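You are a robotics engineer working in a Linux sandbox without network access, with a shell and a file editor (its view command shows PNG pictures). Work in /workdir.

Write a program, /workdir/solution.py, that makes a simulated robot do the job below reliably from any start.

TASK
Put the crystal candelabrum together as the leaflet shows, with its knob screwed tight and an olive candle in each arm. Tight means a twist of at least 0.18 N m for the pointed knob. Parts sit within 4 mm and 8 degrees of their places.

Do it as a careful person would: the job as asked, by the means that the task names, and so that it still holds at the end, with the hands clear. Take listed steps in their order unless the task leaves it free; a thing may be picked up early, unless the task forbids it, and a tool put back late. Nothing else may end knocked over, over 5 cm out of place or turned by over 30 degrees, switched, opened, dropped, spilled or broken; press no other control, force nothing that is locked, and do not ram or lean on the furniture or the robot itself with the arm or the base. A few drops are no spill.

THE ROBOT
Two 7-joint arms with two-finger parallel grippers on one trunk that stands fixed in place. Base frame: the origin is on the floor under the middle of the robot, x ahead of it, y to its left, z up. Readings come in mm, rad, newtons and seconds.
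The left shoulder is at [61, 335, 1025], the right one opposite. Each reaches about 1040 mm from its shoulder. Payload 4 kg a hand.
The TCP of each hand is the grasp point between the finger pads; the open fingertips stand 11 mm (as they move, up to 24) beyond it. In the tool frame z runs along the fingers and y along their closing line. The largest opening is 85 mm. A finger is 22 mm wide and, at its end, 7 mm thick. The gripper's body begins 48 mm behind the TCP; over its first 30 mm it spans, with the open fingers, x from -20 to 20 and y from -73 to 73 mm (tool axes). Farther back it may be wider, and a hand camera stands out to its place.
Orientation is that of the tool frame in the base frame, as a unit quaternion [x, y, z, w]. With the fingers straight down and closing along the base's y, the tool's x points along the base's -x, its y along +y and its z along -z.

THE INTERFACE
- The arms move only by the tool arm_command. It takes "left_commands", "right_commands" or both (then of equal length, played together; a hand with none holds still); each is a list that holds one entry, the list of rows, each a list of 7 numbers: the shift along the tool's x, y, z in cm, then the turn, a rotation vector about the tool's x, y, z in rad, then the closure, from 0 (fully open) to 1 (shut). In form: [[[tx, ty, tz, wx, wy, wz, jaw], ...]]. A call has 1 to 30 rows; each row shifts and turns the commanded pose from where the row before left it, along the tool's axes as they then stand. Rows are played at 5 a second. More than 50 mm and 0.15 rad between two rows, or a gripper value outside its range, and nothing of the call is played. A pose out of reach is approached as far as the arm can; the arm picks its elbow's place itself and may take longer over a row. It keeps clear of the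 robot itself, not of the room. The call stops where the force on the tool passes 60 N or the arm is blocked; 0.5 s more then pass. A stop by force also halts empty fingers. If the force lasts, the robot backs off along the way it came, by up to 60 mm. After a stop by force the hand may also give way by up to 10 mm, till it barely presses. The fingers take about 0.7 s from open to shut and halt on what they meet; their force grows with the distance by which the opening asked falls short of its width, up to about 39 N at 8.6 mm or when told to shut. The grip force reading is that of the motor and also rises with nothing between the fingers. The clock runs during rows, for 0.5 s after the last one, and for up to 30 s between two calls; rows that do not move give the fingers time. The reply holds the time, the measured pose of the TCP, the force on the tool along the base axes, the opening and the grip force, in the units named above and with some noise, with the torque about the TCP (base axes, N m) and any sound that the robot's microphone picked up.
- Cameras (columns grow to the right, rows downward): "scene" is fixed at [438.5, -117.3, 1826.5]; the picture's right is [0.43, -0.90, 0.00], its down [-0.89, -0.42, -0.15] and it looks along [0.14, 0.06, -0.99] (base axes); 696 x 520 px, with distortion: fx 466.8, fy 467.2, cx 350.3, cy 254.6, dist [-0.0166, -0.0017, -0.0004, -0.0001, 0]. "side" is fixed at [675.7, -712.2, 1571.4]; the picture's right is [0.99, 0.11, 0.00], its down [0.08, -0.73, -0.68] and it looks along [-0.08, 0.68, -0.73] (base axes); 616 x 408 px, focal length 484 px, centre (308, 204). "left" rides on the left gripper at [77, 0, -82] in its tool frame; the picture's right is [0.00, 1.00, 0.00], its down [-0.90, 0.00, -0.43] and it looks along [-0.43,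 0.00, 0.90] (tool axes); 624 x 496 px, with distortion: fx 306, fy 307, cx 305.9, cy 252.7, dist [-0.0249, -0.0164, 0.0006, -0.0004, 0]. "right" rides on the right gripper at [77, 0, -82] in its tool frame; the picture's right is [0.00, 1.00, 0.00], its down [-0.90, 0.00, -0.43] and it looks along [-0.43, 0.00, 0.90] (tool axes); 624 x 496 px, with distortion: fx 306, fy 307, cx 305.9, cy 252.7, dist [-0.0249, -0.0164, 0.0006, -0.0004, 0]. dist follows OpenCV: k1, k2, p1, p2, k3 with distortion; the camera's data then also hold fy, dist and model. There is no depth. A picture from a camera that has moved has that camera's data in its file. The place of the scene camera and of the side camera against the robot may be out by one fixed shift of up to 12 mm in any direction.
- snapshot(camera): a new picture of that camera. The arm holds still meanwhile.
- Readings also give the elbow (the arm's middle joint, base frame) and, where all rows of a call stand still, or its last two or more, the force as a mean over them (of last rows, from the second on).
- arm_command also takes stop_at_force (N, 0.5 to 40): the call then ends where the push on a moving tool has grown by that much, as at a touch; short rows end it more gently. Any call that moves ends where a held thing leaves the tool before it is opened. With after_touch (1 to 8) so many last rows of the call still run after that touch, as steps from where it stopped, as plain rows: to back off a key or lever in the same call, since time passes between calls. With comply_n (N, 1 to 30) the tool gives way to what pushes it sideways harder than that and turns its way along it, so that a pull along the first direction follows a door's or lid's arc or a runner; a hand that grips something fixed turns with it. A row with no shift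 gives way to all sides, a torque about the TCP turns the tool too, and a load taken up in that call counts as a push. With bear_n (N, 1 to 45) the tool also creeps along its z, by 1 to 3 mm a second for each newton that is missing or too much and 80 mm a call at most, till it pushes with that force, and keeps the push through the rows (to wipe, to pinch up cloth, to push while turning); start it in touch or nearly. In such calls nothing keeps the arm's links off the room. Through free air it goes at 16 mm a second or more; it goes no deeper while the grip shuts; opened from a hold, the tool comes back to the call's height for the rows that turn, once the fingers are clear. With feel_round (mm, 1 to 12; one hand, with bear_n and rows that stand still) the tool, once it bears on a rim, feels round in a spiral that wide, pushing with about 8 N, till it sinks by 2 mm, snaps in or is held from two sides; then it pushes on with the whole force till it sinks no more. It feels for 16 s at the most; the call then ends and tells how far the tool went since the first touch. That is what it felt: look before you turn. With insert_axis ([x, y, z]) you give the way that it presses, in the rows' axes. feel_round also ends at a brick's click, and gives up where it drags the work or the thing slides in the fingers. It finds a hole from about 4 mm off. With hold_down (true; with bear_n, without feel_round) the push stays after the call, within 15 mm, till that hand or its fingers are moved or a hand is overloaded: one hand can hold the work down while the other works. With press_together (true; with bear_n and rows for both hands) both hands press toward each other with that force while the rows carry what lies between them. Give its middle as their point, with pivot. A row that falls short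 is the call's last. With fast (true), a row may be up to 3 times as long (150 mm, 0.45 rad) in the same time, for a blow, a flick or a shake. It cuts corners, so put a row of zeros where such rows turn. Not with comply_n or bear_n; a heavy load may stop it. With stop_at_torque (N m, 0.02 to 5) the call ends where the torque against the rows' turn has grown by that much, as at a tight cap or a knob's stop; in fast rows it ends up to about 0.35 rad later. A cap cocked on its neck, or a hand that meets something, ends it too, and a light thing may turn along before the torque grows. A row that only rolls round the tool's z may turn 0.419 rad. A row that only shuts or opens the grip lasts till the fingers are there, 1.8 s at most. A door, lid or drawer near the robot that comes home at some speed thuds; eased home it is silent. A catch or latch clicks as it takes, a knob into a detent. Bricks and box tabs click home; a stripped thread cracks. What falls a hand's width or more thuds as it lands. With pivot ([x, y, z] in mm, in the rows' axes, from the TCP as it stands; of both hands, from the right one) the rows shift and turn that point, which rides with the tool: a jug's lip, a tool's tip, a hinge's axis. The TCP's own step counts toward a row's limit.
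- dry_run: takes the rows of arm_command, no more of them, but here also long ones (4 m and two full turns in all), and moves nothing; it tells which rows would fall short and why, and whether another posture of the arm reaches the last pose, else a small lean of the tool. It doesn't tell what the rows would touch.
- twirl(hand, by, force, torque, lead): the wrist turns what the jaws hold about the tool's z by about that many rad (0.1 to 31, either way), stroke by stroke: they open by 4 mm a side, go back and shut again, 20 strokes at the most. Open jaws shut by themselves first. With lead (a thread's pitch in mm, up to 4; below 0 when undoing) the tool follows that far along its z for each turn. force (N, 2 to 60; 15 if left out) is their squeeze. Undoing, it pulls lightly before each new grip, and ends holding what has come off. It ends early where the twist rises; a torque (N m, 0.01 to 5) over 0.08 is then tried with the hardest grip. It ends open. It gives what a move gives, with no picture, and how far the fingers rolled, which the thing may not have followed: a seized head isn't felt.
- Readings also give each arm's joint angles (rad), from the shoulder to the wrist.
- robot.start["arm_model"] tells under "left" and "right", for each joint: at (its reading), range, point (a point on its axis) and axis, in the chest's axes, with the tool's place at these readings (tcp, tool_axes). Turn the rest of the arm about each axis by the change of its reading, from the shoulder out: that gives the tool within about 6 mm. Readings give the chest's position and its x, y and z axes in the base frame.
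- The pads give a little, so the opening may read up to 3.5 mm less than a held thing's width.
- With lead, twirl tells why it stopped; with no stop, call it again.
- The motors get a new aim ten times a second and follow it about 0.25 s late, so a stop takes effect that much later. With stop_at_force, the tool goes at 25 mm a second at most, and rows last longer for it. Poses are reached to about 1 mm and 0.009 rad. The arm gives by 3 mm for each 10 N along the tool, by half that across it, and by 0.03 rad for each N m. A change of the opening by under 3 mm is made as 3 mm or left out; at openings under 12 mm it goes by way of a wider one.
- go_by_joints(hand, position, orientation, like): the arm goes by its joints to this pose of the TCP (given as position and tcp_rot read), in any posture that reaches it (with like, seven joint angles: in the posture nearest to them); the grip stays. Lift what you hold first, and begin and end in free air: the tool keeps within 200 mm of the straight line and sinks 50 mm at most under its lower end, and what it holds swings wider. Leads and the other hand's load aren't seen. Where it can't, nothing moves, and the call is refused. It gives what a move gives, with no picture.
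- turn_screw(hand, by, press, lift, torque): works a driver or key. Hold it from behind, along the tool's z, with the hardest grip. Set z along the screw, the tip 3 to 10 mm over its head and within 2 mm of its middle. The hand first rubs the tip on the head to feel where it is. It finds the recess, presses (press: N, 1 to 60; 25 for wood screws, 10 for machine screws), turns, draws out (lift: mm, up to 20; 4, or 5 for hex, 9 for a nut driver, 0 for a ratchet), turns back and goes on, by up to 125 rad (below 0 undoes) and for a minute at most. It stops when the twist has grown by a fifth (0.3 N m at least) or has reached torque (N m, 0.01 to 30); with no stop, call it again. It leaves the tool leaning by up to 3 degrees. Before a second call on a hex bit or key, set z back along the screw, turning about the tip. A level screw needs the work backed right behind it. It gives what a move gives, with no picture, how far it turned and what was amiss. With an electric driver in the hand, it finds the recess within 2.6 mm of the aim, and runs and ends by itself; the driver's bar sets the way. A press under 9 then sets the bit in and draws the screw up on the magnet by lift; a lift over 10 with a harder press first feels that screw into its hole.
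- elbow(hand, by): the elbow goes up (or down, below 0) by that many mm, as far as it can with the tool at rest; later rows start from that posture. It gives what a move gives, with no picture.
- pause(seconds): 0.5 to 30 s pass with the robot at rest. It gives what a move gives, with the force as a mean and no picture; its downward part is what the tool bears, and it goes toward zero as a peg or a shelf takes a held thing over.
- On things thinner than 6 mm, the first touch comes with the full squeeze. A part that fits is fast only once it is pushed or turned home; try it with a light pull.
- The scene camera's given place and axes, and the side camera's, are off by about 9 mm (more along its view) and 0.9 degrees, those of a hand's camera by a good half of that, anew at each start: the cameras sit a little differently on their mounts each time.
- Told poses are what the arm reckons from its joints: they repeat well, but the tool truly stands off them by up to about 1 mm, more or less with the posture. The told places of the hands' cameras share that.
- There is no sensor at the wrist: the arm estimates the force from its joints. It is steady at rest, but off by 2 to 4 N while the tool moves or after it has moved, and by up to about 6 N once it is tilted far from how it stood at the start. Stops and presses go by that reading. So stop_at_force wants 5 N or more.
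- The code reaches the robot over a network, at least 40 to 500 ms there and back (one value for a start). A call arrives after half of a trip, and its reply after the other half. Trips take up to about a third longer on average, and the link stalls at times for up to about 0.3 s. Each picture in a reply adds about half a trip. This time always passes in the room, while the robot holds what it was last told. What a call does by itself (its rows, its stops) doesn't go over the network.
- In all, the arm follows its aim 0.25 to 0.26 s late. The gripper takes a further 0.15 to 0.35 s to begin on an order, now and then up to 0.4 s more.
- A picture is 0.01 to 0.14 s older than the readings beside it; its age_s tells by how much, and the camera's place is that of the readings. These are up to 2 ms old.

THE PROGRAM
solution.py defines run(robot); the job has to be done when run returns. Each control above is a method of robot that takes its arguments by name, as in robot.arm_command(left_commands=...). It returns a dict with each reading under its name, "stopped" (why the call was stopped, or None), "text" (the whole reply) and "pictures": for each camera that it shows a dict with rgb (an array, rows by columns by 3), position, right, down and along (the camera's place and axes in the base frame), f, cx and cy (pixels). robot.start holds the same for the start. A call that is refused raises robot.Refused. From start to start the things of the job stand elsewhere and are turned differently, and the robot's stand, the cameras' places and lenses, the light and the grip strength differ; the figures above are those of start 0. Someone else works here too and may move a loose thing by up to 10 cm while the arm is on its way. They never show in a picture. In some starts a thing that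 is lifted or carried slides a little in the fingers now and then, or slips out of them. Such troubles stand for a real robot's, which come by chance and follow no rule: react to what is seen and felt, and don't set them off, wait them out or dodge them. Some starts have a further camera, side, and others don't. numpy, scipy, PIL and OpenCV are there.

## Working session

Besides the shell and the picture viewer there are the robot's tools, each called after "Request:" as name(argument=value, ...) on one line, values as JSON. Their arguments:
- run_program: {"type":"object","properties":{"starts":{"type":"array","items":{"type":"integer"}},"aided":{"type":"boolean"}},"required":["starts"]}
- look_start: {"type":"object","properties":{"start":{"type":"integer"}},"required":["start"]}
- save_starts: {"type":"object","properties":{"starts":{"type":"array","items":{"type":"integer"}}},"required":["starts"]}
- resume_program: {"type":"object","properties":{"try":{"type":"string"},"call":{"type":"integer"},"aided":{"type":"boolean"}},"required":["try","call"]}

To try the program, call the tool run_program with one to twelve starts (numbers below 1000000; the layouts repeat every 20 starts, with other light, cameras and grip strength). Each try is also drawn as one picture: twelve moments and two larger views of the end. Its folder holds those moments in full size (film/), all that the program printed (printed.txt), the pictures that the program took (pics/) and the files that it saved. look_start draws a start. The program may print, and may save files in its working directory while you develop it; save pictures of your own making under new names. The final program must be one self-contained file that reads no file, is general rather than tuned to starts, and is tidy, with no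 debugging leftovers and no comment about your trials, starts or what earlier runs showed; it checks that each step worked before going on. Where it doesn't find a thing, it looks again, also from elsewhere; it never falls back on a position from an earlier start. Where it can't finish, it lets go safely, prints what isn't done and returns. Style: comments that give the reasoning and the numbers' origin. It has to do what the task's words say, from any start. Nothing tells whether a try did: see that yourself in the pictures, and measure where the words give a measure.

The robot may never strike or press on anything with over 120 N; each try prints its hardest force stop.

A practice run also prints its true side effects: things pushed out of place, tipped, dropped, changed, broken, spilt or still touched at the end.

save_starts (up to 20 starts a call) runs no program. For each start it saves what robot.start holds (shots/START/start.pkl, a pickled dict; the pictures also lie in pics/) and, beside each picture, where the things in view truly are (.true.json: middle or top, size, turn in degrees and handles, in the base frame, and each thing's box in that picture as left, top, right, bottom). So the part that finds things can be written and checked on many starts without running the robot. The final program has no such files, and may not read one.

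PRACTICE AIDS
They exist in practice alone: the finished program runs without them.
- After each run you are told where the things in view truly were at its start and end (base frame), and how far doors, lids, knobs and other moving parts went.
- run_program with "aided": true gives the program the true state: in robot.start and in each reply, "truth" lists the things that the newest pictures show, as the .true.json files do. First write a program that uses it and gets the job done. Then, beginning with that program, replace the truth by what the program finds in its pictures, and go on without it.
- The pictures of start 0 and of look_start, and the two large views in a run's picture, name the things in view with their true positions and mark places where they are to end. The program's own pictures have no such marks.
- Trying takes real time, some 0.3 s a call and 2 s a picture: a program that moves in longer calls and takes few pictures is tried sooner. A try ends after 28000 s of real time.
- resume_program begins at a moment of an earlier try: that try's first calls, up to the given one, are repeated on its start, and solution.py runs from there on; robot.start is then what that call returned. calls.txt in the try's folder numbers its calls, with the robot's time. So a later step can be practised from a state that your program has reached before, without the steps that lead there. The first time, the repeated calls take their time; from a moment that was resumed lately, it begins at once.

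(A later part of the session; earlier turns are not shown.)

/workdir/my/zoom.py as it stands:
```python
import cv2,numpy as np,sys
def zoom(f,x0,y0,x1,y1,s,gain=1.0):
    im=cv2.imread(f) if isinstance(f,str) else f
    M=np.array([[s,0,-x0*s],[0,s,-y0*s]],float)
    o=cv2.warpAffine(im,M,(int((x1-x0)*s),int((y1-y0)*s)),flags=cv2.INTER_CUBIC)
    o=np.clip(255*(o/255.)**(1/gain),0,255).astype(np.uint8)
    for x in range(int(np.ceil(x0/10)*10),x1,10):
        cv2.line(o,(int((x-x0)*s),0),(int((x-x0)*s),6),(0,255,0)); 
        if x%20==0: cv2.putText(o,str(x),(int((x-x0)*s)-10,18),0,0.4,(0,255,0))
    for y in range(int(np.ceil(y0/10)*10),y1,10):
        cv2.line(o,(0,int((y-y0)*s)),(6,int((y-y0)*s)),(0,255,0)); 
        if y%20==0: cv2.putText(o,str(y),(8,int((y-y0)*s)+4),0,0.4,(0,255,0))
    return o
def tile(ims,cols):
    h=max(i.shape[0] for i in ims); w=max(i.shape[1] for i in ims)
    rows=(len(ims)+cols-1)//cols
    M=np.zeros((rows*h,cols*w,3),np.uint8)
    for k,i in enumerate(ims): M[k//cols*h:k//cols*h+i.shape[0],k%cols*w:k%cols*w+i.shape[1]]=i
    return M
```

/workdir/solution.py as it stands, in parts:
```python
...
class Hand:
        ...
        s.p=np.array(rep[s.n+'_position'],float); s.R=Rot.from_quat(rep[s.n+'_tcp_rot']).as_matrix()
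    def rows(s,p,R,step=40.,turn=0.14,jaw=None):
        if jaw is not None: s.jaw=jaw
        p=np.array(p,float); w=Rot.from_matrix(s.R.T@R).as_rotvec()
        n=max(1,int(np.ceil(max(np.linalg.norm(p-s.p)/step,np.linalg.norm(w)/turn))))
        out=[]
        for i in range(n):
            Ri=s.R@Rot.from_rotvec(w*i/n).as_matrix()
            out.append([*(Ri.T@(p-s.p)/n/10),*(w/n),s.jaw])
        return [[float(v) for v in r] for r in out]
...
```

View /workdir/my/a.png

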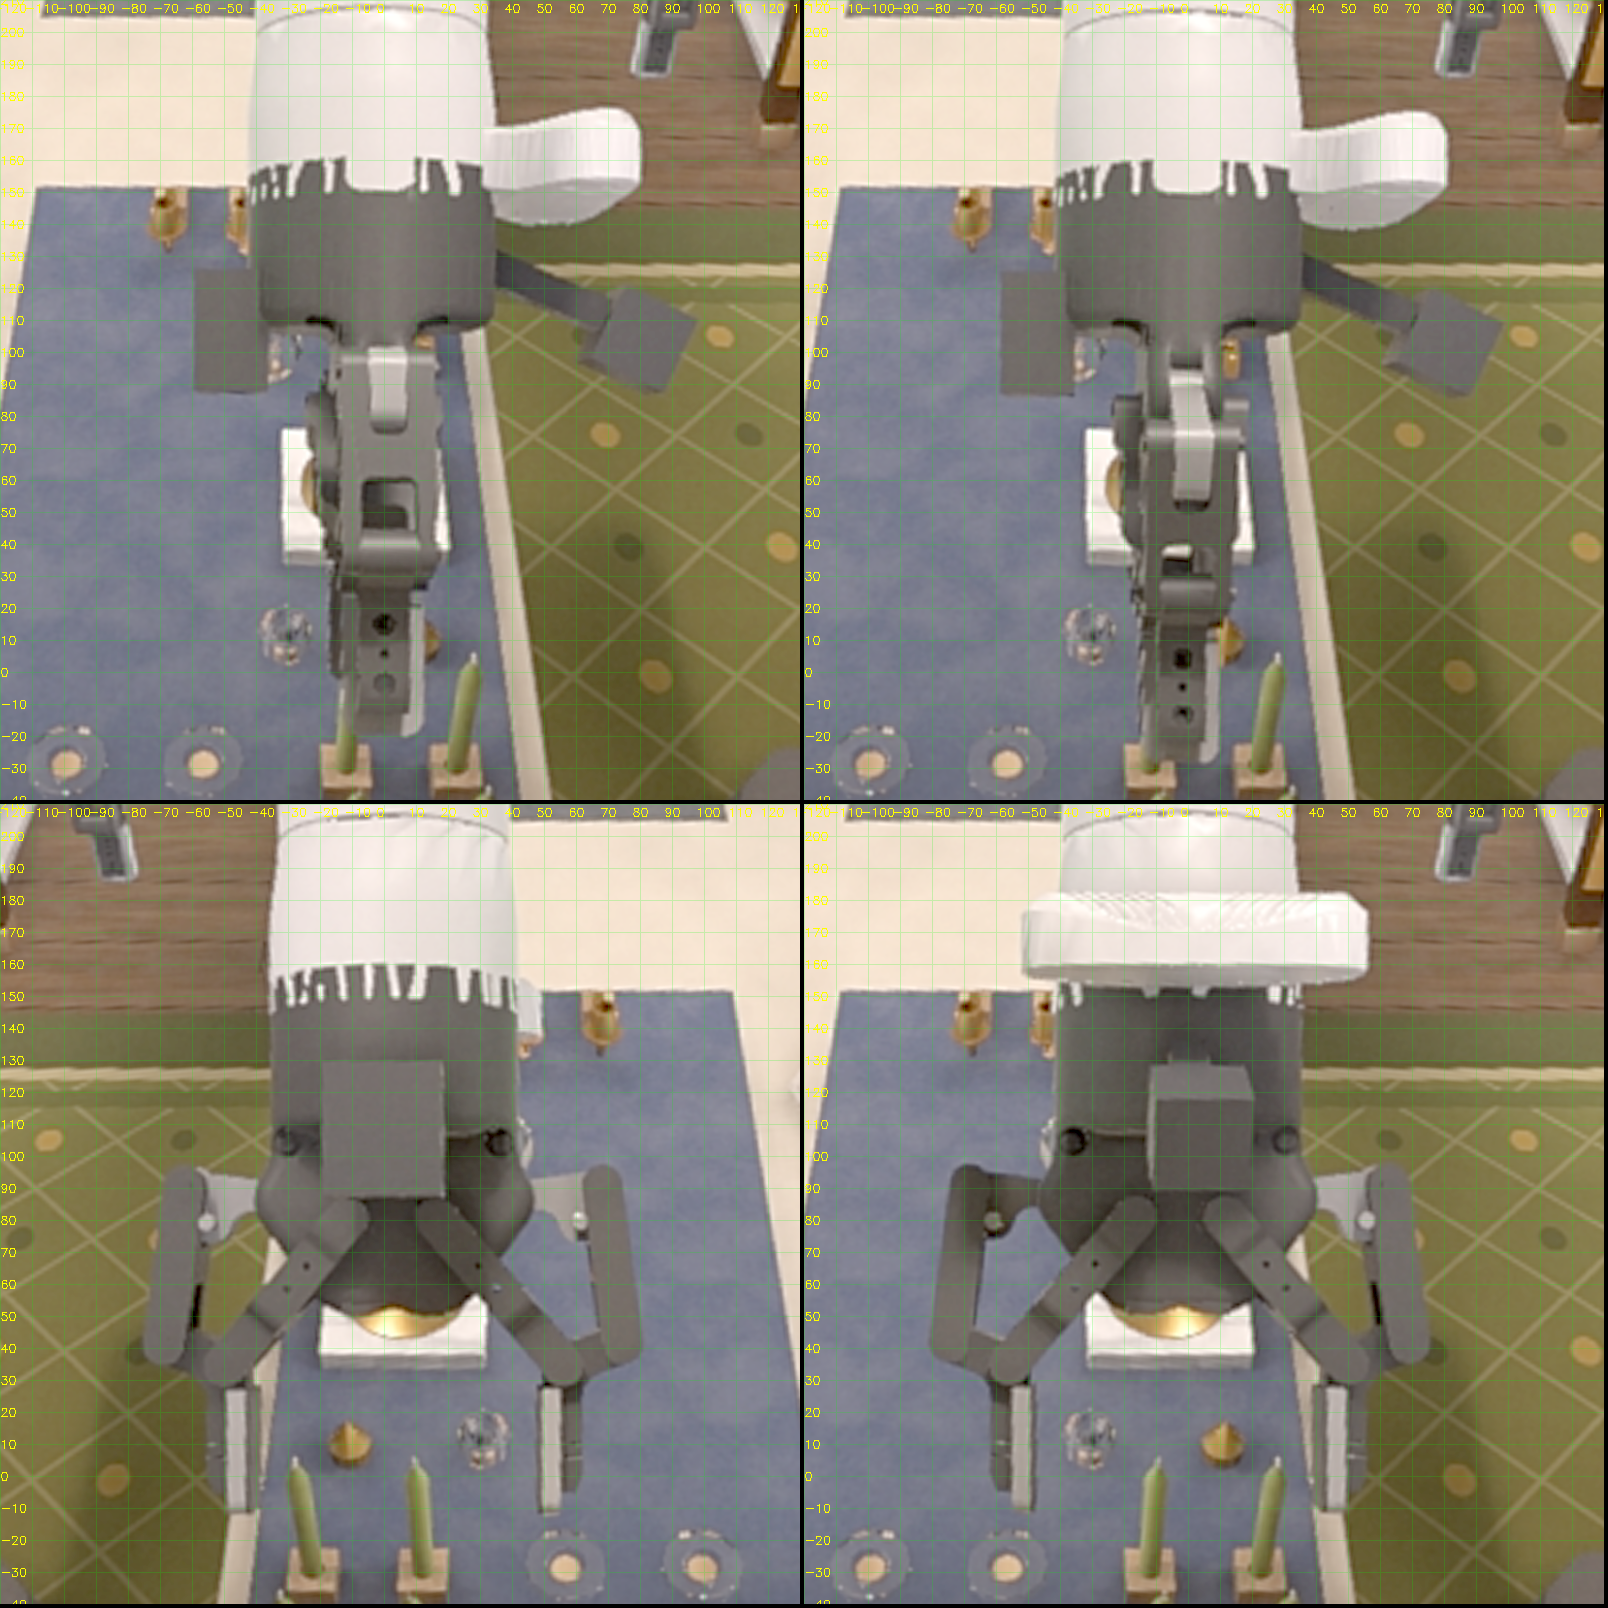

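```bash
cd /workdir
cat > my/base1.py <<'E'
import numpy as np, cv2, pickle
from scipy.spatial.transform import Rotation as Rot
np.set_printoptions(suppress=True,precision=1,linewidth=200)
DOWN = np.array([[-1.,0,0],[0,1,0],[0,0,-1]])
def Rz(a): return Rot.from_euler('z',a,degrees=True).as_matrix()
def Ry(a): return Rot.from_euler('y',a,degrees=True).as_matrix()
def Rx(a): return Rot.from_euler('x',a,degrees=True).as_matrix()
def O(yaw,tilt=0): return Rz(yaw)@Ry(tilt)@DOWN
UP=np.array([0,0,1.]); A=lambda *a:np.array(a,float)
class Hand:
    def __init__(s,robot,name,jaw=0.):
        s.r=robot; s.n=name; s.read(robot.start); s.jaw=jaw
        y=s.R[:,1]; a=np.degrees(np.arctan2(-y[0],y[1])); s.yaw=(a+30)%360-30 if name=='left' else (a-30)%360-330
    def read(s,rep):
        s.rep=rep; s.F=np.array(rep[s.n+'_force']); s.gap=rep[s.n+'_finger_gap']
        s.p=np.array(rep[s.n+'_position'],float); s.R=Rot.from_quat(rep[s.n+'_tcp_rot']).as_matrix()
    def rows(s,p0,R0,p,R,step=40.,turn=0.14):
        p=np.array(p,float); w=Rot.from_matrix(R0.T@R).as_rotvec()
        n=max(1,int(np.ceil(max(np.linalg.norm(p-p0)/step,np.linalg.norm(w)/turn))))
        return [[float(v) for v in [*((R0@Rot.from_rotvec(w*i/n).as_matrix()).T@(p-p0)/n/10),*(w/n),s.jaw]] for i in range(n)]
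    def still(s,n=1): return [[0.]*6+[s.jaw]]*n
    def send(s,rows,**kw):
        for i in range(0,len(rows),30):
            rep=s.r.arm_command(**{s.n+'_commands':[rows[i:i+30]]},**kw); s.read(rep)
            if rep['stopped']: print('   stopped',rep['stopped'][:150]); break
        extra=[l for l in rep['text'].split('\n') if not l.startswith(('left','right','time','chest','stopped'))]
        if extra: print('   ',extra)
        return rep
    def go(s,p,yaw=None,tilt=None,step=40.,fine=False,**kw):
        p=np.array(p,float); rows=[]; p0,R0=s.p,s.R
        if yaw is None: R=s.R if not hasattr(s,'Rc') else s.Rc; rows=s.rows(p0,R0,p,R,step)
        else:
            R=O(yaw,tilt or 0); n=int(abs(yaw-s.yaw)//100)+1
            for i in range(1,n+1):
                pi,Ri=s.p+(p-s.p)*i/n,O(s.yaw+(yaw-s.yaw)*i/n,tilt or 0); rows+=s.rows(p0,R0,pi,Ri,step); p0,R0=pi,Ri
            s.yaw=yaw
        s.Rc=R
        s.send(rows+(s.still(2) if not kw else []),**kw)
        for k in range(4 if fine else 0):
            if np.linalg.norm(s.p-p)<0.35: break
            s.send(s.rows(s.p,s.R,p,R)+s.still(2))
        print(s.n[0],'go',p,'err',s.p-p,np.degrees(Rot.from_matrix(s.R@R.T).as_rotvec()),'F',s.F,'gap',s.gap,'t',s.rep['time'])
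    def grip(s,gap):
        s.jaw=float(np.clip(1-gap/85.3,0,1)); s.send(s.still(1)); s.send(s.still(2)); print('grip',gap,s.gap,s.rep[s.n+'_gripper_force'],'F',s.F,s.p)
    def snap(s,name=None,cam=None):
        rep=s.r.snapshot(camera=cam or s.n)
        if name: print('   truth',[(t['centre'],t['yaw'],t['tilt']) for t in rep.get('truth',[]) if name in t['name']])
        return rep['pictures'][cam or s.n]
    def feel(s,n=8,r=3,**kw):
        p=s.p; s.send(s.still(2),bear_n=n,feel_round=r,insert_axis=[float(v) for v in s.R.T@-UP],**kw); print('feel',s.p-p,s.p,'F',s.F,s.rep['time'])
E
cat my/base1.py > solution.py; cat >> solution.py <<'E'
def run(robot):
    L=Hand(robot,'left'); R=Hand(robot,'right')
    R.go([400,-400,1050])
    B=A(604.5,-9.4,745)
    # large bead
    c=A(669.3,126,771); z=O(157.5,30)[:,2]; g=c-10*z
    L.go(g+[0,0,200],157.5,30); L.go(g+[0,0,60]); L.grip(66); L.snap('large')
    L.go(g,fine=True); L.snap(); L.grip(0); L.snap('large')
    L.go(g+[0,0,30],step=10); L.snap('large'); L.go(g+[0,0,175]); L.snap('large')
    o=g-c
    L.go(B+o+[0,0,159+26+8],fine=True); L.snap('large')
    L.go(B+o+[0,0,145+26-10],step=2,stop_at_force=6); L.snap('large')
    if L.rep['stopped']: L.feel()
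    L.go([*L.p[:2],B[2]+o[2]+62-4],step=5,stop_at_force=8); L.snap('large')
    L.grip(64); L.snap('large'); L.go(L.p-45*z); L.go(L.p+[0,0,120]); L.snap('large')
    # hub
    c=A(574.3,126,756); z=O(180,25)[:,2]; g=c-12*z+[0,0,2]
    L.go(g+[0,0,200],180,25); L.go(g+[0,0,60]); L.grip(76); L.snap('hub')
    L.go(g,fine=True); L.snap(); L.grip(0); L.snap('hub')
    L.go(g+[0,0,30],step=10); L.snap('hub'); L.go(g+[0,0,175]); L.snap('hub')
    o=g-c
    L.go(B+o+[0,0,159+11+8],fine=True); L.snap('hub')
    L.go(B+o+[0,0,145+11-10],step=2,stop_at_force=6); L.snap('hub')
    if L.rep['stopped']: L.feel()
    L.go([*L.p[:2],B[2]+o[2]+99-4],step=5,stop_at_force=8); L.snap('hub')
    L.grip(72); L.snap('hub'); L.go(L.p-45*z); L.go(L.p+[0,0,100]); L.snap('hub')
    L.go([450,350,1000],90,0)
    # small bead
    c=A(659.7,-135,763); z=O(-157.5,20)[:,2]; g=c-12*z
    R.go(g+[0,0,220],-157.5,20); R.go(g+[0,0,60]); R.grip(52); R.snap('small')
    R.go(g,fine=True); R.snap(); R.grip(0); R.snap('small')
    R.go(g+[0,0,30],step=10); R.snap('small'); R.go(g+[0,0,175]); R.snap('small')
    o=g-c
    R.go(B+o+[0,0,159+18+8],fine=True); R.snap('small')
    R.go(B+o+[0,0,145+18-10],step=2,stop_at_force=6); R.snap('small')
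    if R.rep['stopped']: R.feel()
    R.go([*R.p[:2],B[2]+o[2]+128-4],step=5,stop_at_force=8); R.snap('small')
    R.grip(50); R.snap('small'); R.go(R.p+[0,0,80]); R.snap('small')
E
```

```text
(no output)
```

Request:
run_program(starts=[0], aided=true)

```text
start 0: the program ran to its end; ended at 122 s after 96 calls; force stops 0; side effects: none; picture: runs/007_start0/film.png
truly, at the start (base frame, mm): large crystal bead middle [670.0, 125.0, 771.0], turned -90.0 degrees; small crystal bead middle [660.0, -135.0, 763.0], turned -90.0 degrees; slotted hub middle [575.0, 125.0, 756.0], turned -90.0 degrees; candle arm middle [751.0, 266.0, 781.0], turned -90.0 degrees; candle arm middle [689.0, 266.0, 781.0], turned -90.0 degrees; candle arm middle [627.0, 266.0, 781.0], turned -90.0 degrees; candle arm middle [565.0, 266.0, 781.0], turned -90.0 degrees; crystal drip ring middle [710.0, -220.0, 750.0], turned -90.0 degrees; crystal drip ring middle [710.0, -315.0, 750.0], turned -90.0 degrees; crystal drip ring middle [792.0, -220.0, 750.0], turned -90.0 degrees; crystal drip ring middle [792.0, -315.0, 750.0], turned -90.0 degrees; olive candle middle [560.0, -230.0, 807.0], turned -90.0 degrees; olive candle middle [560.0, -310.0, 807.0], turned -90.0 degrees; olive candle middle [625.0, -230.0, 807.0], turned -90.0 degrees; olive candle middle [625.0, -310.0, 807.0], turned -90.0 degrees; pointed knob middle [575.0, -135.0, 763.0], turned -90.0 degrees
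truly, at the end (base frame, mm): large crystal bead middle [606.0, -10.0, 807.0], turned -90.0 degrees; small crystal bead middle [605.0, -9.0, 873.0], turned -90.0 degrees; slotted hub middle [605.0, -10.0, 844.0], turned -90.0 degrees; candle arm middle [751.0, 266.0, 781.0], turned -90.0 degrees; candle arm middle [689.0, 266.0, 781.0], turned -90.0 degrees; candle arm middle [627.0, 266.0, 781.0], turned -90.0 degrees; candle arm middle [565.0, 266.0, 781.0], turned -90.0 degrees; crystal drip ring middle [710.0, -220.0, 750.0], turned -90.0 degrees; crystal drip ring middle [710.0, -315.0, 750.0], turned -90.0 degrees; crystal drip ring middle [792.0, -220.0, 750.0], turned -90.0 degrees; crystal drip ring middle [792.0, -315.0, 750.0], turned -90.0 degrees; olive candle middle [560.0, -230.0, 807.0], turned -90.0 degrees; olive candle middle [560.0, -310.0, 807.0], turned -90.0 degrees; olive candle middle [625.0, -230.0, 807.0], turned -90.0 degrees; olive candle middle [625.0, -310.0, 807.0], turned -90.0 degrees; pointed knob middle [575.0, -135.0, 763.0], turned -90.0 degrees

   truth [([576.0, 126.0, 786.0], -90.0, 0)]
l go [569.2 126.  943.9] err [ 0.1 -0.1  0.3] [ 0.1 -0.1  0. ] F [ 1.2  1.8 -4.3] gap 58.0 t 65.2
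   truth [([575.0, 126.0, 931.0], -90.0, 0)]
l go [599.4  -9.4 935.9] err [ 0.3 -0.8 -0.2] [ 0.1 -0.1  0. ] F [-0.2  0.8 -1.3] gap 58.0 t 72.2
   truth [([605.0, -10.0, 923.0], -90.0, 0)]
l go [599.4  -9.4 903.9] err [-0.3 -0.2  0.1] [ 0.1 -0.1  0. ] F [ 0.8  1.1 -1.8] gap 58.0 t 76.2
   truth [([605.0, -10.0, 891.0], -90.0, 0)]
l go [599.1  -9.6 852.9] err [ 0.2 -0.5  3.9] [-0.1 -0.3  0.1] F [2.1 1.8 3.4] gap 58.0 t 79.2
   truth [([605.0, -10.0, 844.0], -90.0, 0)]
grip 72 72.4 0.1 F [2.4 1.1 0.4] [599.3  -9.8 856.8]
   truth [([605.0, -10.0, 844.0], -90.0, 0)]
l go [580.3  -9.8 897.6] err [-0.9 -0.1 -4. ] [-0.1  0.   0.1] F [1.  0.4 0.6] gap 72.4 t 83.7
l go [579.4  -9.9 993.6] err [0.6 0.  0. ] [ 0.1  0.2 -0.1] F [0.4 0.2 0. ] gap 72.4 t 85.3
   truth [([605.0, -10.0, 844.0], -90.0, 0)]
l go [ 450.  350. 1000.] err [-0.3 -0.3 -0.6] [-0.2  0.   0. ] F [0.1 0.5 1.3] gap 72.4 t 88.8
r go [ 655.9 -136.6  994.3] err [ 0.4  0.5 -0.4] [-0.3 -0.   0. ] F [-0.1 -0.1  0.9] gap 85.3 t 94.0
r go [ 655.9 -136.6  834.3] err [-0.5  0.6 -0.3] [0.2 0.1 0.1] F [-0.4  2.1  2.9] gap 85.3 t 95.9
grip 52 51.8 0.0 F [-0.3  2.1  3. ] [ 655.3 -136.1  834.1]
   truth [([660.0, -135.0, 763.0], -90.0, 0)]
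r go [ 655.9 -136.6  774.3] err [-0.   0.3 -0.2] [0.2 0.1 0.1] F [-0.2  1.5  1.5] gap 52.6 t 99.9
grip 0 30.2 38.9 F [0.5 2.2 1.8] [ 655.9 -136.4  774.1]
   truth [([660.0, -134.0, 763.0], -90.0, 0)]
r go [ 655.9 -136.6  804.3] err [-0.1 -0.1  0.2] [-0.2 -0.2 -0.5] F [ 0.9  1.5 -0.2] gap 30.2 t 105.0
   truth [([660.0, -135.0, 793.0], -90.0, 0)]
r go [ 655.9 -136.6  949.3] err [ 0.1 -0.3  0.3] [0.2 0.1 0. ] F [ 0.1  0.2 -0.4] gap 30.2 t 106.9
   truth [([660.0, -135.0, 938.0], -90.0, 0)]
r go [600.7 -11.  941.3] err [-0.   0.2 -0.3] [ 0.1  0.1 -0.3] F [-0.1 -0.3  2. ] gap 30.2 t 111.3
   truth [([605.0, -8.0, 930.0], -90.0, 0)]
r go [600.7 -11.  909.3] err [-0.1 -0.1 -0.8] [-0.3 -0.   0.2] F [ 0.6 -2.3  2.9] gap 30.2 t 115.3
   truth [([604.0, -9.0, 897.0], -90.0, 0)]
r go [600.6 -11.1 880.3] err [0.6 0.1 3.8] [-0.  -0.1  0.2] F [-0.5 -3.4  5.8] gap 30.2 t 117.3
   truth [([605.0, -9.0, 873.0], -90.0, 0)]
grip 50 49.7 0.0 F [1.1 1.2 1.9] [601.1 -11.1 884.1]
   truth [([605.0, -9.0, 873.0], -90.0, 0)]
r go [601.1 -11.1 964.1] err [-0.4 -0.1 -3.3] [ 0.4 -0.1 -0.2] F [1.  1.3 2.7] gap 49.7 t 122.2
   truth [([605.0, -9.0, 873.0], -90.0, 0)]
```

```bash
cd /workdir; head -32 runs/007_start0/printed.txt | cut -c1-130; python3 - <<'E'
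import sys,glob; sys.path.insert(0,'my')
from zoom import *
fs=sorted(glob.glob('runs/007_start0/pics/*.png'))[4:]
print(len(fs))
sel=[0,1,3,5,6,7, 10,11,13,15,16,17, 20,21,23,25,26,27]
cv2.imwrite('my/a.png',tile([zoom(fs[i],185,170,425,440,1.3) for i in sel],6))
E
```

```text
r go [ 400. -400. 1050.] err [ 0.1 -0.4  0.3] [0. 0. 0.] F [1.7 0.3 0.5] gap 85.3 t 2.6
l go [664.7 127.9 979.7] err [ 0.5 -0.7  0.3] [ 0.1  0.1 -0.1] F [ 1.4  1.2 -0.9] gap 85.3 t 7.8
l go [664.7 127.9 839.7] err [-0.2  0.8 -0.2] [-0.  -0.  -0.1] F [ 0.4 -0.1  0.5] gap 85.3 t 9.6
grip 66 66.2 0.0 F [0.4 0.  0.5] [664.5 128.6 839.6]
   truth [([670.0, 125.0, 771.0], -90.0, 0)]
l go [664.7 127.9 779.7] err [ 0.   0.2 -0.1] [-0.  -0.  -0.1] F [ 1.  -0.5  0.8] gap 66.2 t 17.0
grip 0 44.3 39.1 F [-0.6 -0.8  1. ] [665.2 128.1 779.8]
   truth [([671.0, 126.0, 771.0], -90.0, 0)]
l go [664.7 127.9 809.7] err [-0.4 -0.2 -0.1] [ 0.2  0.  -0.1] F [ 2.7  1.9 -1.2] gap 44.3 t 21.9
   truth [([670.0, 125.0, 801.0], -90.0, 0)]
l go [664.7 127.9 954.7] err [-0.1  0.4  0. ] [ 0.1 -0.1  0.3] F [ 0.7  1.  -2. ] gap 44.3 t 23.9
   truth [([670.0, 126.0, 946.0], -90.0, 0)]
l go [599.9  -7.5 946.7] err [0.2 0.3 0. ] [-0.  -0.  -0.1] F [ 0.1  0.5 -0.8] gap 44.3 t 30.7
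   truth [([606.0, -10.0, 938.0], -90.0, 0)]
l go [599.9  -7.5 914.7] err [ 0.5 -0.   0.1] [-0.  -0.  -0.1] F [ 2.   1.9 -0.4] gap 44.3 t 34.9
   truth [([606.0, -10.0, 906.0], -90.0, 0)]
l go [600.4  -7.5 811.7] err [-0.5 -0.3  3.8] [-0.3 -0.2 -0.1] F [ 1.2 -0.1  5.1] gap 44.3 t 39.8
   truth [([606.0, -10.0, 807.0], -90.0, 0)]
grip 64 64.1 0.0 F [2.  0.  0.6] [599.9  -7.7 815.5]
   truth [([606.0, -10.0, 807.0], -90.0, 0)]
l go [579.1   0.9 854.5] err [-0.2 -0.  -4.3] [ 0.1  0.6 -0.1] F [ 1.6  1.5 -0.4] gap 64.1 t 44.2
l go [578.9   0.9 970.2] err [-0.4  0.2  0.2] [-0.   0.1  0.4] F [0.6 1.1 0.3] gap 64.1 t 45.8
   truth [([606.0, -10.0, 807.0], -90.0, 0)]
l go [569.2 126.  968.9] err [ 0.3 -0.2  0. ] [-0.1 -0.1 -0.2] F [ 0.3  1.6 -0.8] gap 64.1 t 47.8
l go [569.2 126.  828.9] err [ 0.6  0.6 -0.3] [ 0.3 -0.4  0.2] F [1.3 0.6 0.8] gap 64.1 t 49.6
grip 76 76.0 0.0 F [1.3 0.7 0.8] [569.8 126.6 828.7]
   truth [([575.0, 125.0, 756.0], -90.0, 0)]
l go [569.2 126.  768.9] err [-0.1 -0.5 -0.5] [-0.   0.   0.2] F [ 0.6  3.1 -0.6] gap 76.0 t 58.2
grip 0 58.0 38.1 F [-0.6  2.6  0.5] [569.3 125.5 768.8]
   truth [([575.0, 125.0, 756.0], -90.0, 0)]
l go [569.2 126.  798.9] err [ 0.4  0.6 -0.2] [ 0.2 -0.1  0.2] F [ 1.6  0.3 -2.5] gap 58.0 t 63.2
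   truth [([576.0, 126.0, 786.0], -90.0, 0)]
30
```

View /workdir/my/a.png

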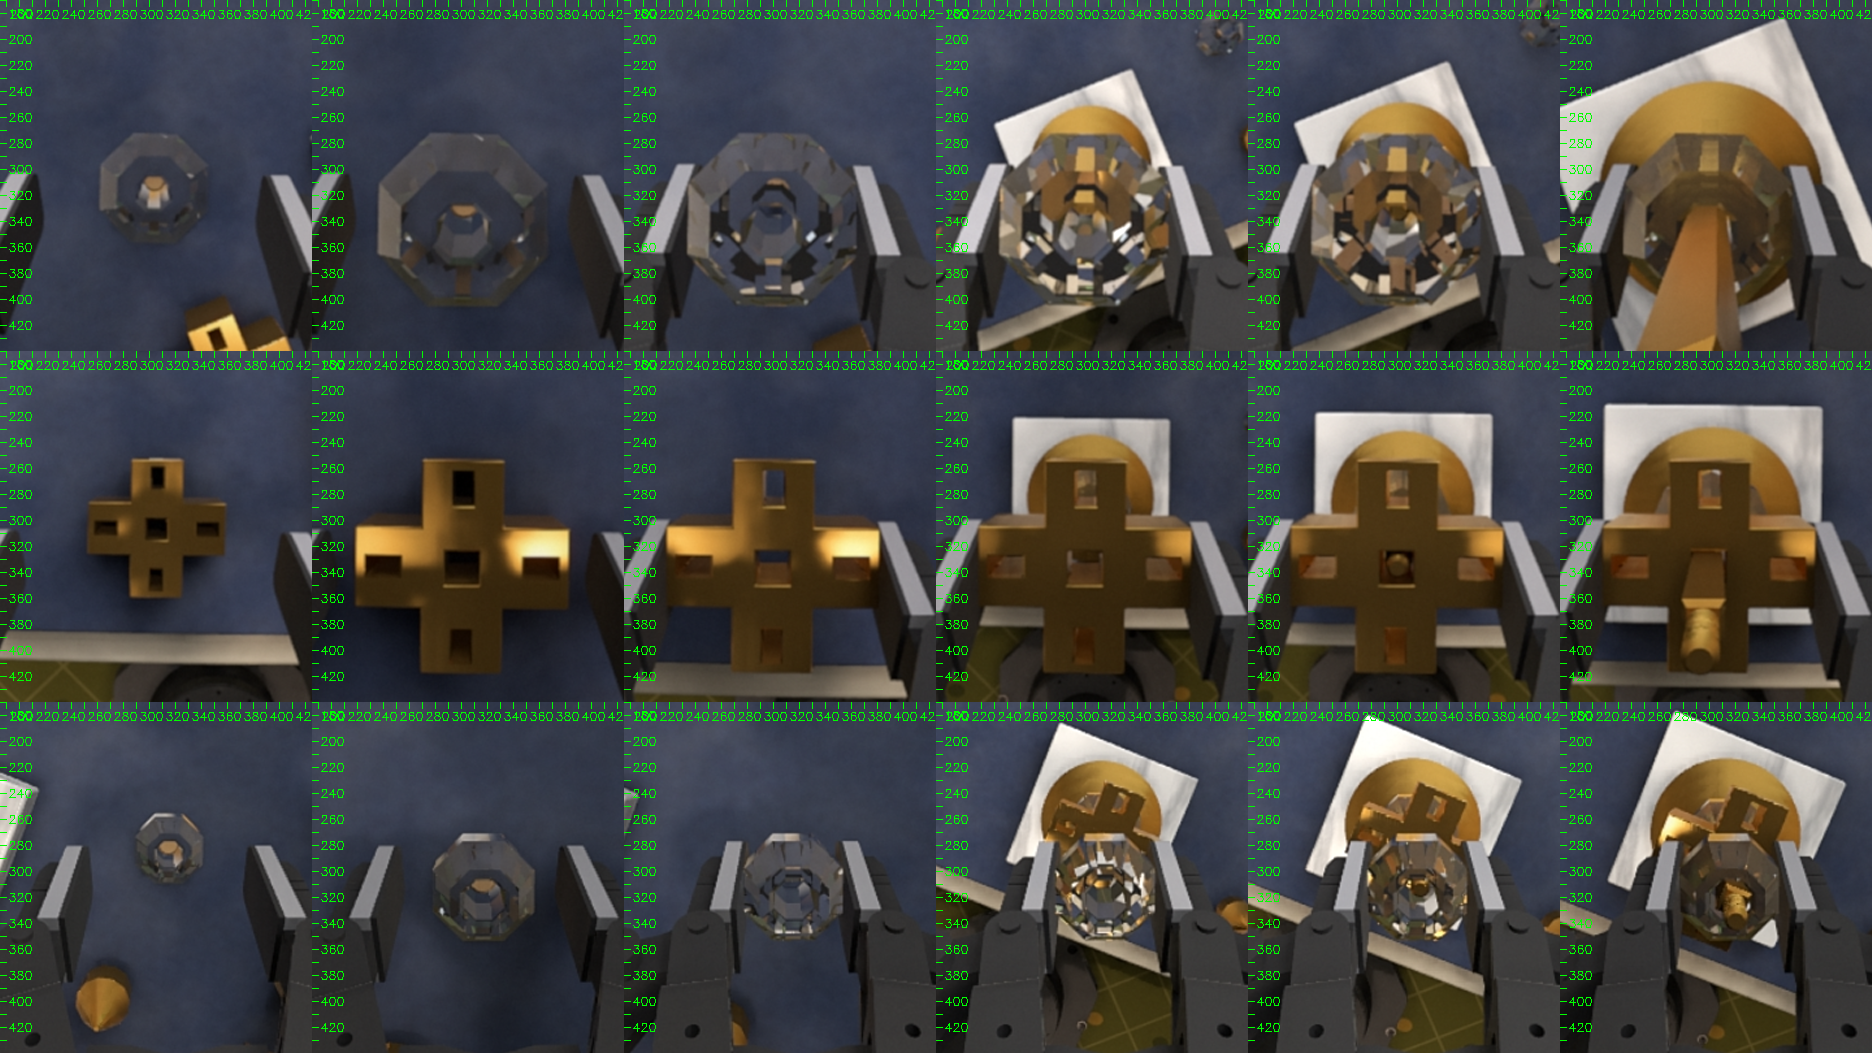

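```bash
cd /workdir
python3 - <<'E'
s=open('my/base1.py').read()
s=s.replace("s.read(robot.start); s.jaw=jaw","s.read(robot.start); s.jaw=1-s.gap/85.3 if jaw is None else jaw; s.jaw=max(s.jaw,0); s.sync()").replace("jaw=0.):","jaw=None):")
s=s.replace("    def rows(s","    def sync(s): s.cp=s.p; s.Rc=s.R\n    def rows(s")
s=s.replace("p0,R0=s.p,s.R\n        if yaw is None: R=s.R if not hasattr(s,'Rc') else s.Rc;","p0,R0=s.cp,s.Rc\n        if yaw is None: R=s.Rc;")
s=s.replace("s.p+(p-s.p)*i/n","s.cp+(p-s.cp)*i/n").replace("s.Rc=R\n","s.Rc=R; s.cp=p\n")
s=s.replace("        for k in range(4 if","        if s.rep['stopped'] or np.linalg.norm(s.p-p)>8: s.cp=s.p\n        for k in range(4 if")
s=s.replace("print('feel'","s.cp=s.p; print('feel'")
open('my/base1.py','w').write(s)
E
cat my/base1.py > solution.py; cat >> solution.py <<'E'
def run(robot):
    L=Hand(robot,'left'); R=Hand(robot,'right')
    B=A(604.5,-10.4,745)
    c=A(574.7,-135.3,745); g=c+[0,0,26.5]
    R.go(g+[0,0,200],-165,0); R.go(g+[0,0,60]); R.grip(46); R.snap('knob')
    R.go(g,fine=True); R.grip(0); R.snap('knob')
    R.go(g+[0,0,30],step=10); R.snap('knob'); R.go(g+[0,0,175])
    o=g-c
    R.go(B+o+[0,0,159+6],-210,0,fine=True); R.snap('knob')
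    R.go(B+o+[0,0,142],step=2,stop_at_force=6); R.snap('knob')
    for i in range(3):
        r=robot.twirl(hand='right',by=20,force=20,torque=0.3,lead=1.5); R.read(r); print(r['text'].split('chest axes')[-1],r['stopped'],R.p,R.gap,r['time']); R.snap('knob')
        if r['stopped']: break
    print(r['text'])
E
```

```text
(no output)
```

Request:
resume_program(try="007_start0", call=95, aided=true)

```text
start 0: the program ran to its end; ended at 340 s after 30 calls; force stops 0; side effects: none; picture: runs/008_start0/film.png
truly, at the start (base frame, mm): large crystal bead middle [670.0, 125.0, 771.0], turned -90.0 degrees; small crystal bead middle [660.0, -135.0, 763.0], turned -90.0 degrees; slotted hub middle [575.0, 125.0, 756.0], turned -90.0 degrees; candle arm middle [751.0, 266.0, 781.0], turned -90.0 degrees; candle arm middle [689.0, 266.0, 781.0], turned -90.0 degrees; candle arm middle [627.0, 266.0, 781.0], turned -90.0 degrees; candle arm middle [565.0, 266.0, 781.0], turned -90.0 degrees; crystal drip ring middle [710.0, -220.0, 750.0], turned -90.0 degrees; crystal drip ring middle [710.0, -315.0, 750.0], turned -90.0 degrees; crystal drip ring middle [792.0, -220.0, 750.0], turned -90.0 degrees; crystal drip ring middle [792.0, -315.0, 750.0], turned -90.0 degrees; olive candle middle [560.0, -230.0, 807.0], turned -90.0 degrees; olive candle middle [560.0, -310.0, 807.0], turned -90.0 degrees; olive candle middle [625.0, -230.0, 807.0], turned -90.0 degrees; olive candle middle [625.0, -310.0, 807.0], turned -90.0 degrees; pointed knob middle [575.0, -135.0, 763.0], turned -90.0 degrees
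truly, at the end (base frame, mm): large crystal bead middle [606.0, -10.0, 807.0], turned -90.0 degrees; small crystal bead middle [605.0, -9.0, 873.0], turned -90.0 degrees; slotted hub middle [605.0, -10.0, 844.0], turned -90.0 degrees; candle arm middle [751.0, 266.0, 781.0], turned -90.0 degrees; candle arm middle [689.0, 266.0, 781.0], turned -90.0 degrees; candle arm middle [627.0, 266.0, 781.0], turned -90.0 degrees; candle arm middle [565.0, 266.0, 781.0], turned -90.0 degrees; crystal drip ring middle [710.0, -220.0, 750.0], turned -90.0 degrees; crystal drip ring middle [710.0, -315.0, 750.0], turned -90.0 degrees; crystal drip ring middle [792.0, -220.0, 750.0], turned -90.0 degrees; crystal drip ring middle [792.0, -315.0, 750.0], turned -90.0 degrees; olive candle middle [560.0, -230.0, 807.0], turned -90.0 degrees; olive candle middle [560.0, -310.0, 807.0], turned -90.0 degrees; olive candle middle [625.0, -230.0, 807.0], turned -90.0 degrees; olive candle middle [625.0, -310.0, 807.0], turned -90.0 degrees; pointed knob middle [605.0, -10.0, 909.0], turned -170.0 degrees
rip 46 45.7 0.2 F [ 1.8 -1.4 -0.1] [ 574.2 -135.3  831.1]
   truth [([575.0, -135.0, 763.0], -90.0, 0)]
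r go [ 574.7 -135.3  771.5] err [-0.5  0.5 -0.5] [-0.   0.1  0.3] F [ 2.1 -0.4  0. ] gap 45.7 t 134.6
grip 0 26.3 38.9 F [ 2.4 -1.2  0.1] [ 574.3 -134.8  771.1]
   truth [([575.0, -134.0, 763.0], -90.0, 1)]
r go [ 574.7 -135.3  801.5] err [-0.4  0.6 -0.4] [-0.   0.1  0.3] F [ 0.9  1.6 -0.9] gap 26.3 t 138.8
   truth [([575.0, -134.0, 793.0], -90.0, 1)]
r go [ 574.7 -135.3  946.5] err [-0.5  0.2 -0.5] [-0.   0.1  0.3] F [1.9 1.4 0.9] gap 26.3 t 140.9
r go [604.5 -10.4 936.5] err [ 0.3  0.2 -0.2] [-0.2  0.2 -0.3] F [ 0.9  0.1 -1.6] gap 26.3 t 148.0
   truth [([605.0, -10.0, 928.0], -135.0, 1)]
   stopped stopped in row 9 (right hand): the force on the tool changed by as much as was asked; the commanded pose now lies on the row's line, as far along as t
r go [604.5 -10.4 913.5] err [0.1 0.3 9.8] [-0.2  0.2 -0.3] F [1.4 0.3 1.6] gap 26.3 t 150.5
   truth [([605.0, -10.0, 915.0], -136.0, 0)]
: [[1.0, 0.0, 0.0], [0.0, 1.0, 0.0], [0.0, 0.0, 1.0]]
fingers rolled: 14.486
strokes: 6 None [605.  -10.2 921.1] 39.2 213.3
   truth [([605.0, -10.0, 913.0], 112.0, 0)]
: [[1.0, 0.0, 0.0], [0.0, 1.0, 0.0], [0.0, 0.0, 1.0]]
fingers rolled: 15.708
strokes: 6 None [604.8 -10.3 918.6] 39.2 286.4
   truth [([605.0, -10.0, 910.0], -71.0, 0)]
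: [[1.0, 0.0, 0.0], [0.0, 1.0, 0.0], [0.0, 0.0, 1.0]]
fingers rolled: 8.098
strokes: 5
stopped: the twist at the wrist rose to the torque asked for the twist at the wrist rose to the torque asked for [605.  -10.5 917.4] 39.2 339.9
   truth [([605.0, -10.0, 909.0], -170.0, 0)]
time: 339.9
left_position: [450.0, 350.1, 999.6]
left_tcp_rot: [0.708, -0.706, 0.001, 0.001]
left_force: [1.0, 1.9, 0.1]
left_mean force: [0.99, 1.87, 0.07]
left_wrist_torque: [-0.24, 0.3, 0.26]
left_finger_gap: 72.4
left_gripper_force: 0.1
left_joint angles: [0.215, 0.246, 0.342, 1.742, -0.093, 1.169, 1.724]
left_elbow: [162.9, 312.9, 1431.9]
right_position: [605.0, -10.5, 917.4]
right_tcp_rot: [0.992, -0.127, 0.006, 0.0]
right_force: [1.3, 0.9, 1.3]
right_mean force: [1.34, 1.0, 1.2]
right_wrist_torque: [-0.2, 0.06, 0.01]
right_finger_gap: 39.2
right_gripper_force: 0.0
right_joint angles: [0.555, 0.869, 0.058, 0.923, -0.038, 1.34, -0.763]
right_elbow: [336.0, -164.9, 1296.0]
chest position: [-0.1, -0.0, 1024.9]
chest axes: [[1.0, 0.0, 0.0], [0.0, 1.0, 0.0], [0.0, 0.0, 1.0]]
fingers rolled: 8.098
strokes: 5
stopped: the twist at the wrist rose to the torque asked for
```

```bash
cd /workdir
tail -5 runs/008_start0/calls.txt; cat my/base1.py > solution.py; cat >> solution.py <<'E'
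def run(robot):
    np.set_printoptions(precision=2)
    L=Hand(robot,'left'); R=Hand(robot,'right')
    R.send(R.still(3)); print(R.rep['right_wrist_torque'])
    R.grip(0); R.snap('knob'); print(R.rep['right_wrist_torque'])
    for i in range(22):
        r=R.send([[0,0,0,0,0,0.03,1]]+R.still(2)); y=R.R[:,1]
        print(i,r['right_wrist_torque'],r['right_force'],round(np.degrees(np.arctan2(-y[0],y[1])),1),R.gap)
        if i%3==2: R.snap('knob')
E
```

```text
121 213.5 s snapshot
122 286.4 s twirl
123 286.5 s snapshot
124 339.9 s twirl
125 340.0 s snapshot
```

Request:
resume_program(try="008_start0", call=124, aided=true)

```text
start 0: the program ran to its end; ended at 371 s after 33 calls; force stops 0; side effects: cb knob is still touched; picture: runs/009_start0/film.png
truly, at the start (base frame, mm): large crystal bead middle [670.0, 125.0, 771.0], turned -90.0 degrees; small crystal bead middle [660.0, -135.0, 763.0], turned -90.0 degrees; slotted hub middle [575.0, 125.0, 756.0], turned -90.0 degrees; candle arm middle [751.0, 266.0, 781.0], turned -90.0 degrees; candle arm middle [689.0, 266.0, 781.0], turned -90.0 degrees; candle arm middle [627.0, 266.0, 781.0], turned -90.0 degrees; candle arm middle [565.0, 266.0, 781.0], turned -90.0 degrees; crystal drip ring middle [710.0, -220.0, 750.0], turned -90.0 degrees; crystal drip ring middle [710.0, -315.0, 750.0], turned -90.0 degrees; crystal drip ring middle [792.0, -220.0, 750.0], turned -90.0 degrees; crystal drip ring middle [792.0, -315.0, 750.0], turned -90.0 degrees; olive candle middle [560.0, -230.0, 807.0], turned -90.0 degrees; olive candle middle [560.0, -310.0, 807.0], turned -90.0 degrees; olive candle middle [625.0, -230.0, 807.0], turned -90.0 degrees; olive candle middle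 [625.0, -310.0, 807.0], turned -90.0 degrees; pointed knob middle [575.0, -135.0, 763.0], turned -90.0 degrees
truly, at the end (base frame, mm): large crystal bead middle [606.0, -10.0, 807.0], turned -90.0 degrees; small crystal bead middle [605.0, -9.0, 873.0], turned -90.0 degrees; slotted hub middle [605.0, -10.0, 844.0], turned -91.0 degrees; candle arm middle [751.0, 266.0, 781.0], turned -90.0 degrees; candle arm middle [689.0, 266.0, 781.0], turned -90.0 degrees; candle arm middle [627.0, 266.0, 781.0], turned -90.0 degrees; candle arm middle [565.0, 266.0, 781.0], turned -90.0 degrees; crystal drip ring middle [710.0, -220.0, 750.0], turned -90.0 degrees; crystal drip ring middle [710.0, -315.0, 750.0], turned -90.0 degrees; crystal drip ring middle [792.0, -220.0, 750.0], turned -90.0 degrees; crystal drip ring middle [792.0, -315.0, 750.0], turned -90.0 degrees; olive candle middle [560.0, -230.0, 807.0], turned -90.0 degrees; olive candle middle [560.0, -310.0, 807.0], turned -90.0 degrees; olive candle middle [625.0, -230.0, 807.0], turned -90.0 degrees; olive candle middle [625.0, -310.0, 807.0], turned -90.0 degrees; pointed knob middle [605.0, -10.0, 909.0], turned -175.0 degrees
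[-0.2, 0.06, 0.01]
grip 0 26.6 38.8 F [1.1 0.8 1.5] [604.8 -10.4 917.3]
   truth [([605.0, -10.0, 909.0], -170.0, 0)]
[-0.12, 0.09, -0.01]
0 [-0.14, -0.04, 0.35] [0.8, 0.3, -0.1] 164.2 26.3
1 [-0.38, -0.22, 0.37] [0.0, 1.8, 0.8] 162.4 26.3
2 [-0.33, 0.0, 0.29] [1.1, 1.0, 1.5] 160.9 26.3
   truth [([605.0, -10.0, 909.0], -171.0, 0)]
3 [-0.63, 0.0, 0.34] [1.2, 2.7, 1.5] 159.1 26.3
4 [-0.45, -0.16, 0.25] [0.7, 1.8, 0.6] 157.4 26.3
5 [-0.22, -0.22, 0.2] [0.3, 0.8, 0.7] 155.8 26.3
   truth [([605.0, -10.0, 909.0], -172.0, 0)]
6 [0.04, -0.13, 0.33] [-0.1, -1.0, 0.9] 153.8 26.3
7 [-0.24, -0.02, 0.28] [-0.2, 0.9, 0.9] 152.3 26.3
8 [-0.23, -0.16, 0.29] [-0.5, 1.2, 0.1] 150.5 26.6
   truth [([605.0, -10.0, 909.0], -173.0, 0)]
9 [-0.46, 0.05, 0.27] [0.4, 2.2, 0.7] 148.9 26.6
10 [-0.38, -0.02, 0.32] [0.6, 1.9, 1.6] 146.8 26.6
11 [-0.21, -0.25, 0.16] [-0.8, 0.8, 1.3] 145.2 26.6
   truth [([605.0, -10.0, 909.0], -174.0, 0)]
12 [-0.06, 0.14, 0.15] [1.9, 0.1, 1.5] 143.5 26.6
13 [-0.08, -0.01, 0.13] [1.0, 0.0, 2.2] 141.8 26.6
14 [0.1, 0.04, 0.21] [0.5, -0.8, 0.1] 140.2 26.6
   truth [([605.0, -10.0, 909.0], -174.0, 0)]
15 [-0.38, -0.14, 0.18] [-0.2, 2.6, 0.5] 138.1 26.6
16 [-0.18, -0.19, 0.17] [-0.6, 0.8, 2.3] 136.3 26.6
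17 [-0.16, -0.05, 0.12] [1.8, 0.6, -1.1] 134.5 26.6
   truth [([605.0, -10.0, 909.0], -175.0, 0)]
18 [-0.18, -0.02, 0.11] [1.2, 1.3, 0.2] 132.8 26.6
19 [0.01, -0.05, 0.11] [1.1, -0.2, -0.5] 131.2 26.3
20 [-0.22, 0.0, 0.07] [1.0, 1.1, 0.2] 129.3 26.3
   truth [([605.0, -10.0, 909.0], -175.0, 0)]
21 [-0.07, -0.07, 0.04] [1.9, 0.9, -0.6] 127.7 26.3
```

```bash
cd /workdir
cat my/base1.py > solution.py; cat >> solution.py <<'E'
def goR(s,p,R,step=40.,**kw):
    s.send(s.rows(s.cp,s.Rc,p,R,step)+([] if kw else s.still(2)),**kw); s.cp=np.array(p); s.Rc=R
    if s.rep['stopped']: s.cp=s.p
    print('goR',p,s.p-p,s.F)
def run(robot):
    L=Hand(robot,'left'); R=Hand(robot,'right')
    R.go(R.p+[0,0,90]); R.go([420,-350,1050],-90,0)
    B=A(604.4,-9.2,745)
    for x,phi,ypick,tilt in ((564.3,0,0,0),(626.3,270,0,0),(688.3,180,0,0),(750.3,90,0,-15)):
        Rt=Rx(2.7)@O(ypick,tilt); top=A(x,238.3,745+70.5); g=top-Rt[:,2]*24+Rx(2.7)@[0,0,-24+(1 if not tilt else 4)]
        o=Rx(-2.7)@(g-top)
        L.go([x,238,990],ypick,tilt); L.go(g+[0,0,70]); L.grip(42); L.snap('arm')
        goR(L,g+[0,0,30],Rt); L.go(g,fine=True); L.snap(); L.grip(0); L.snap('arm')
        L.go(g+[0,0,30],step=5); L.go(g+[0,0,170],ypick,tilt); L.snap('arm')
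        t=B+Rz(phi)@(A(0,-87.5,0)+o)
        L.go(t+[0,0,235],ypick+phi,tilt); L.snap()
        L.go(t+[0,0,187],fine=True); L.snap('arm')
        L.go(t+[0,0,158],step=2,stop_at_force=6); L.snap('arm')
        if L.p[2]>t[2]+166: L.feel(); L.snap('arm')
        L.grip(40); L.go(L.p+[0,0,80]); L.snap('arm')
    L.go([450,350,1050],90,0)
    robot.snapshot(camera='side')
E
```

```text
(no output)
```

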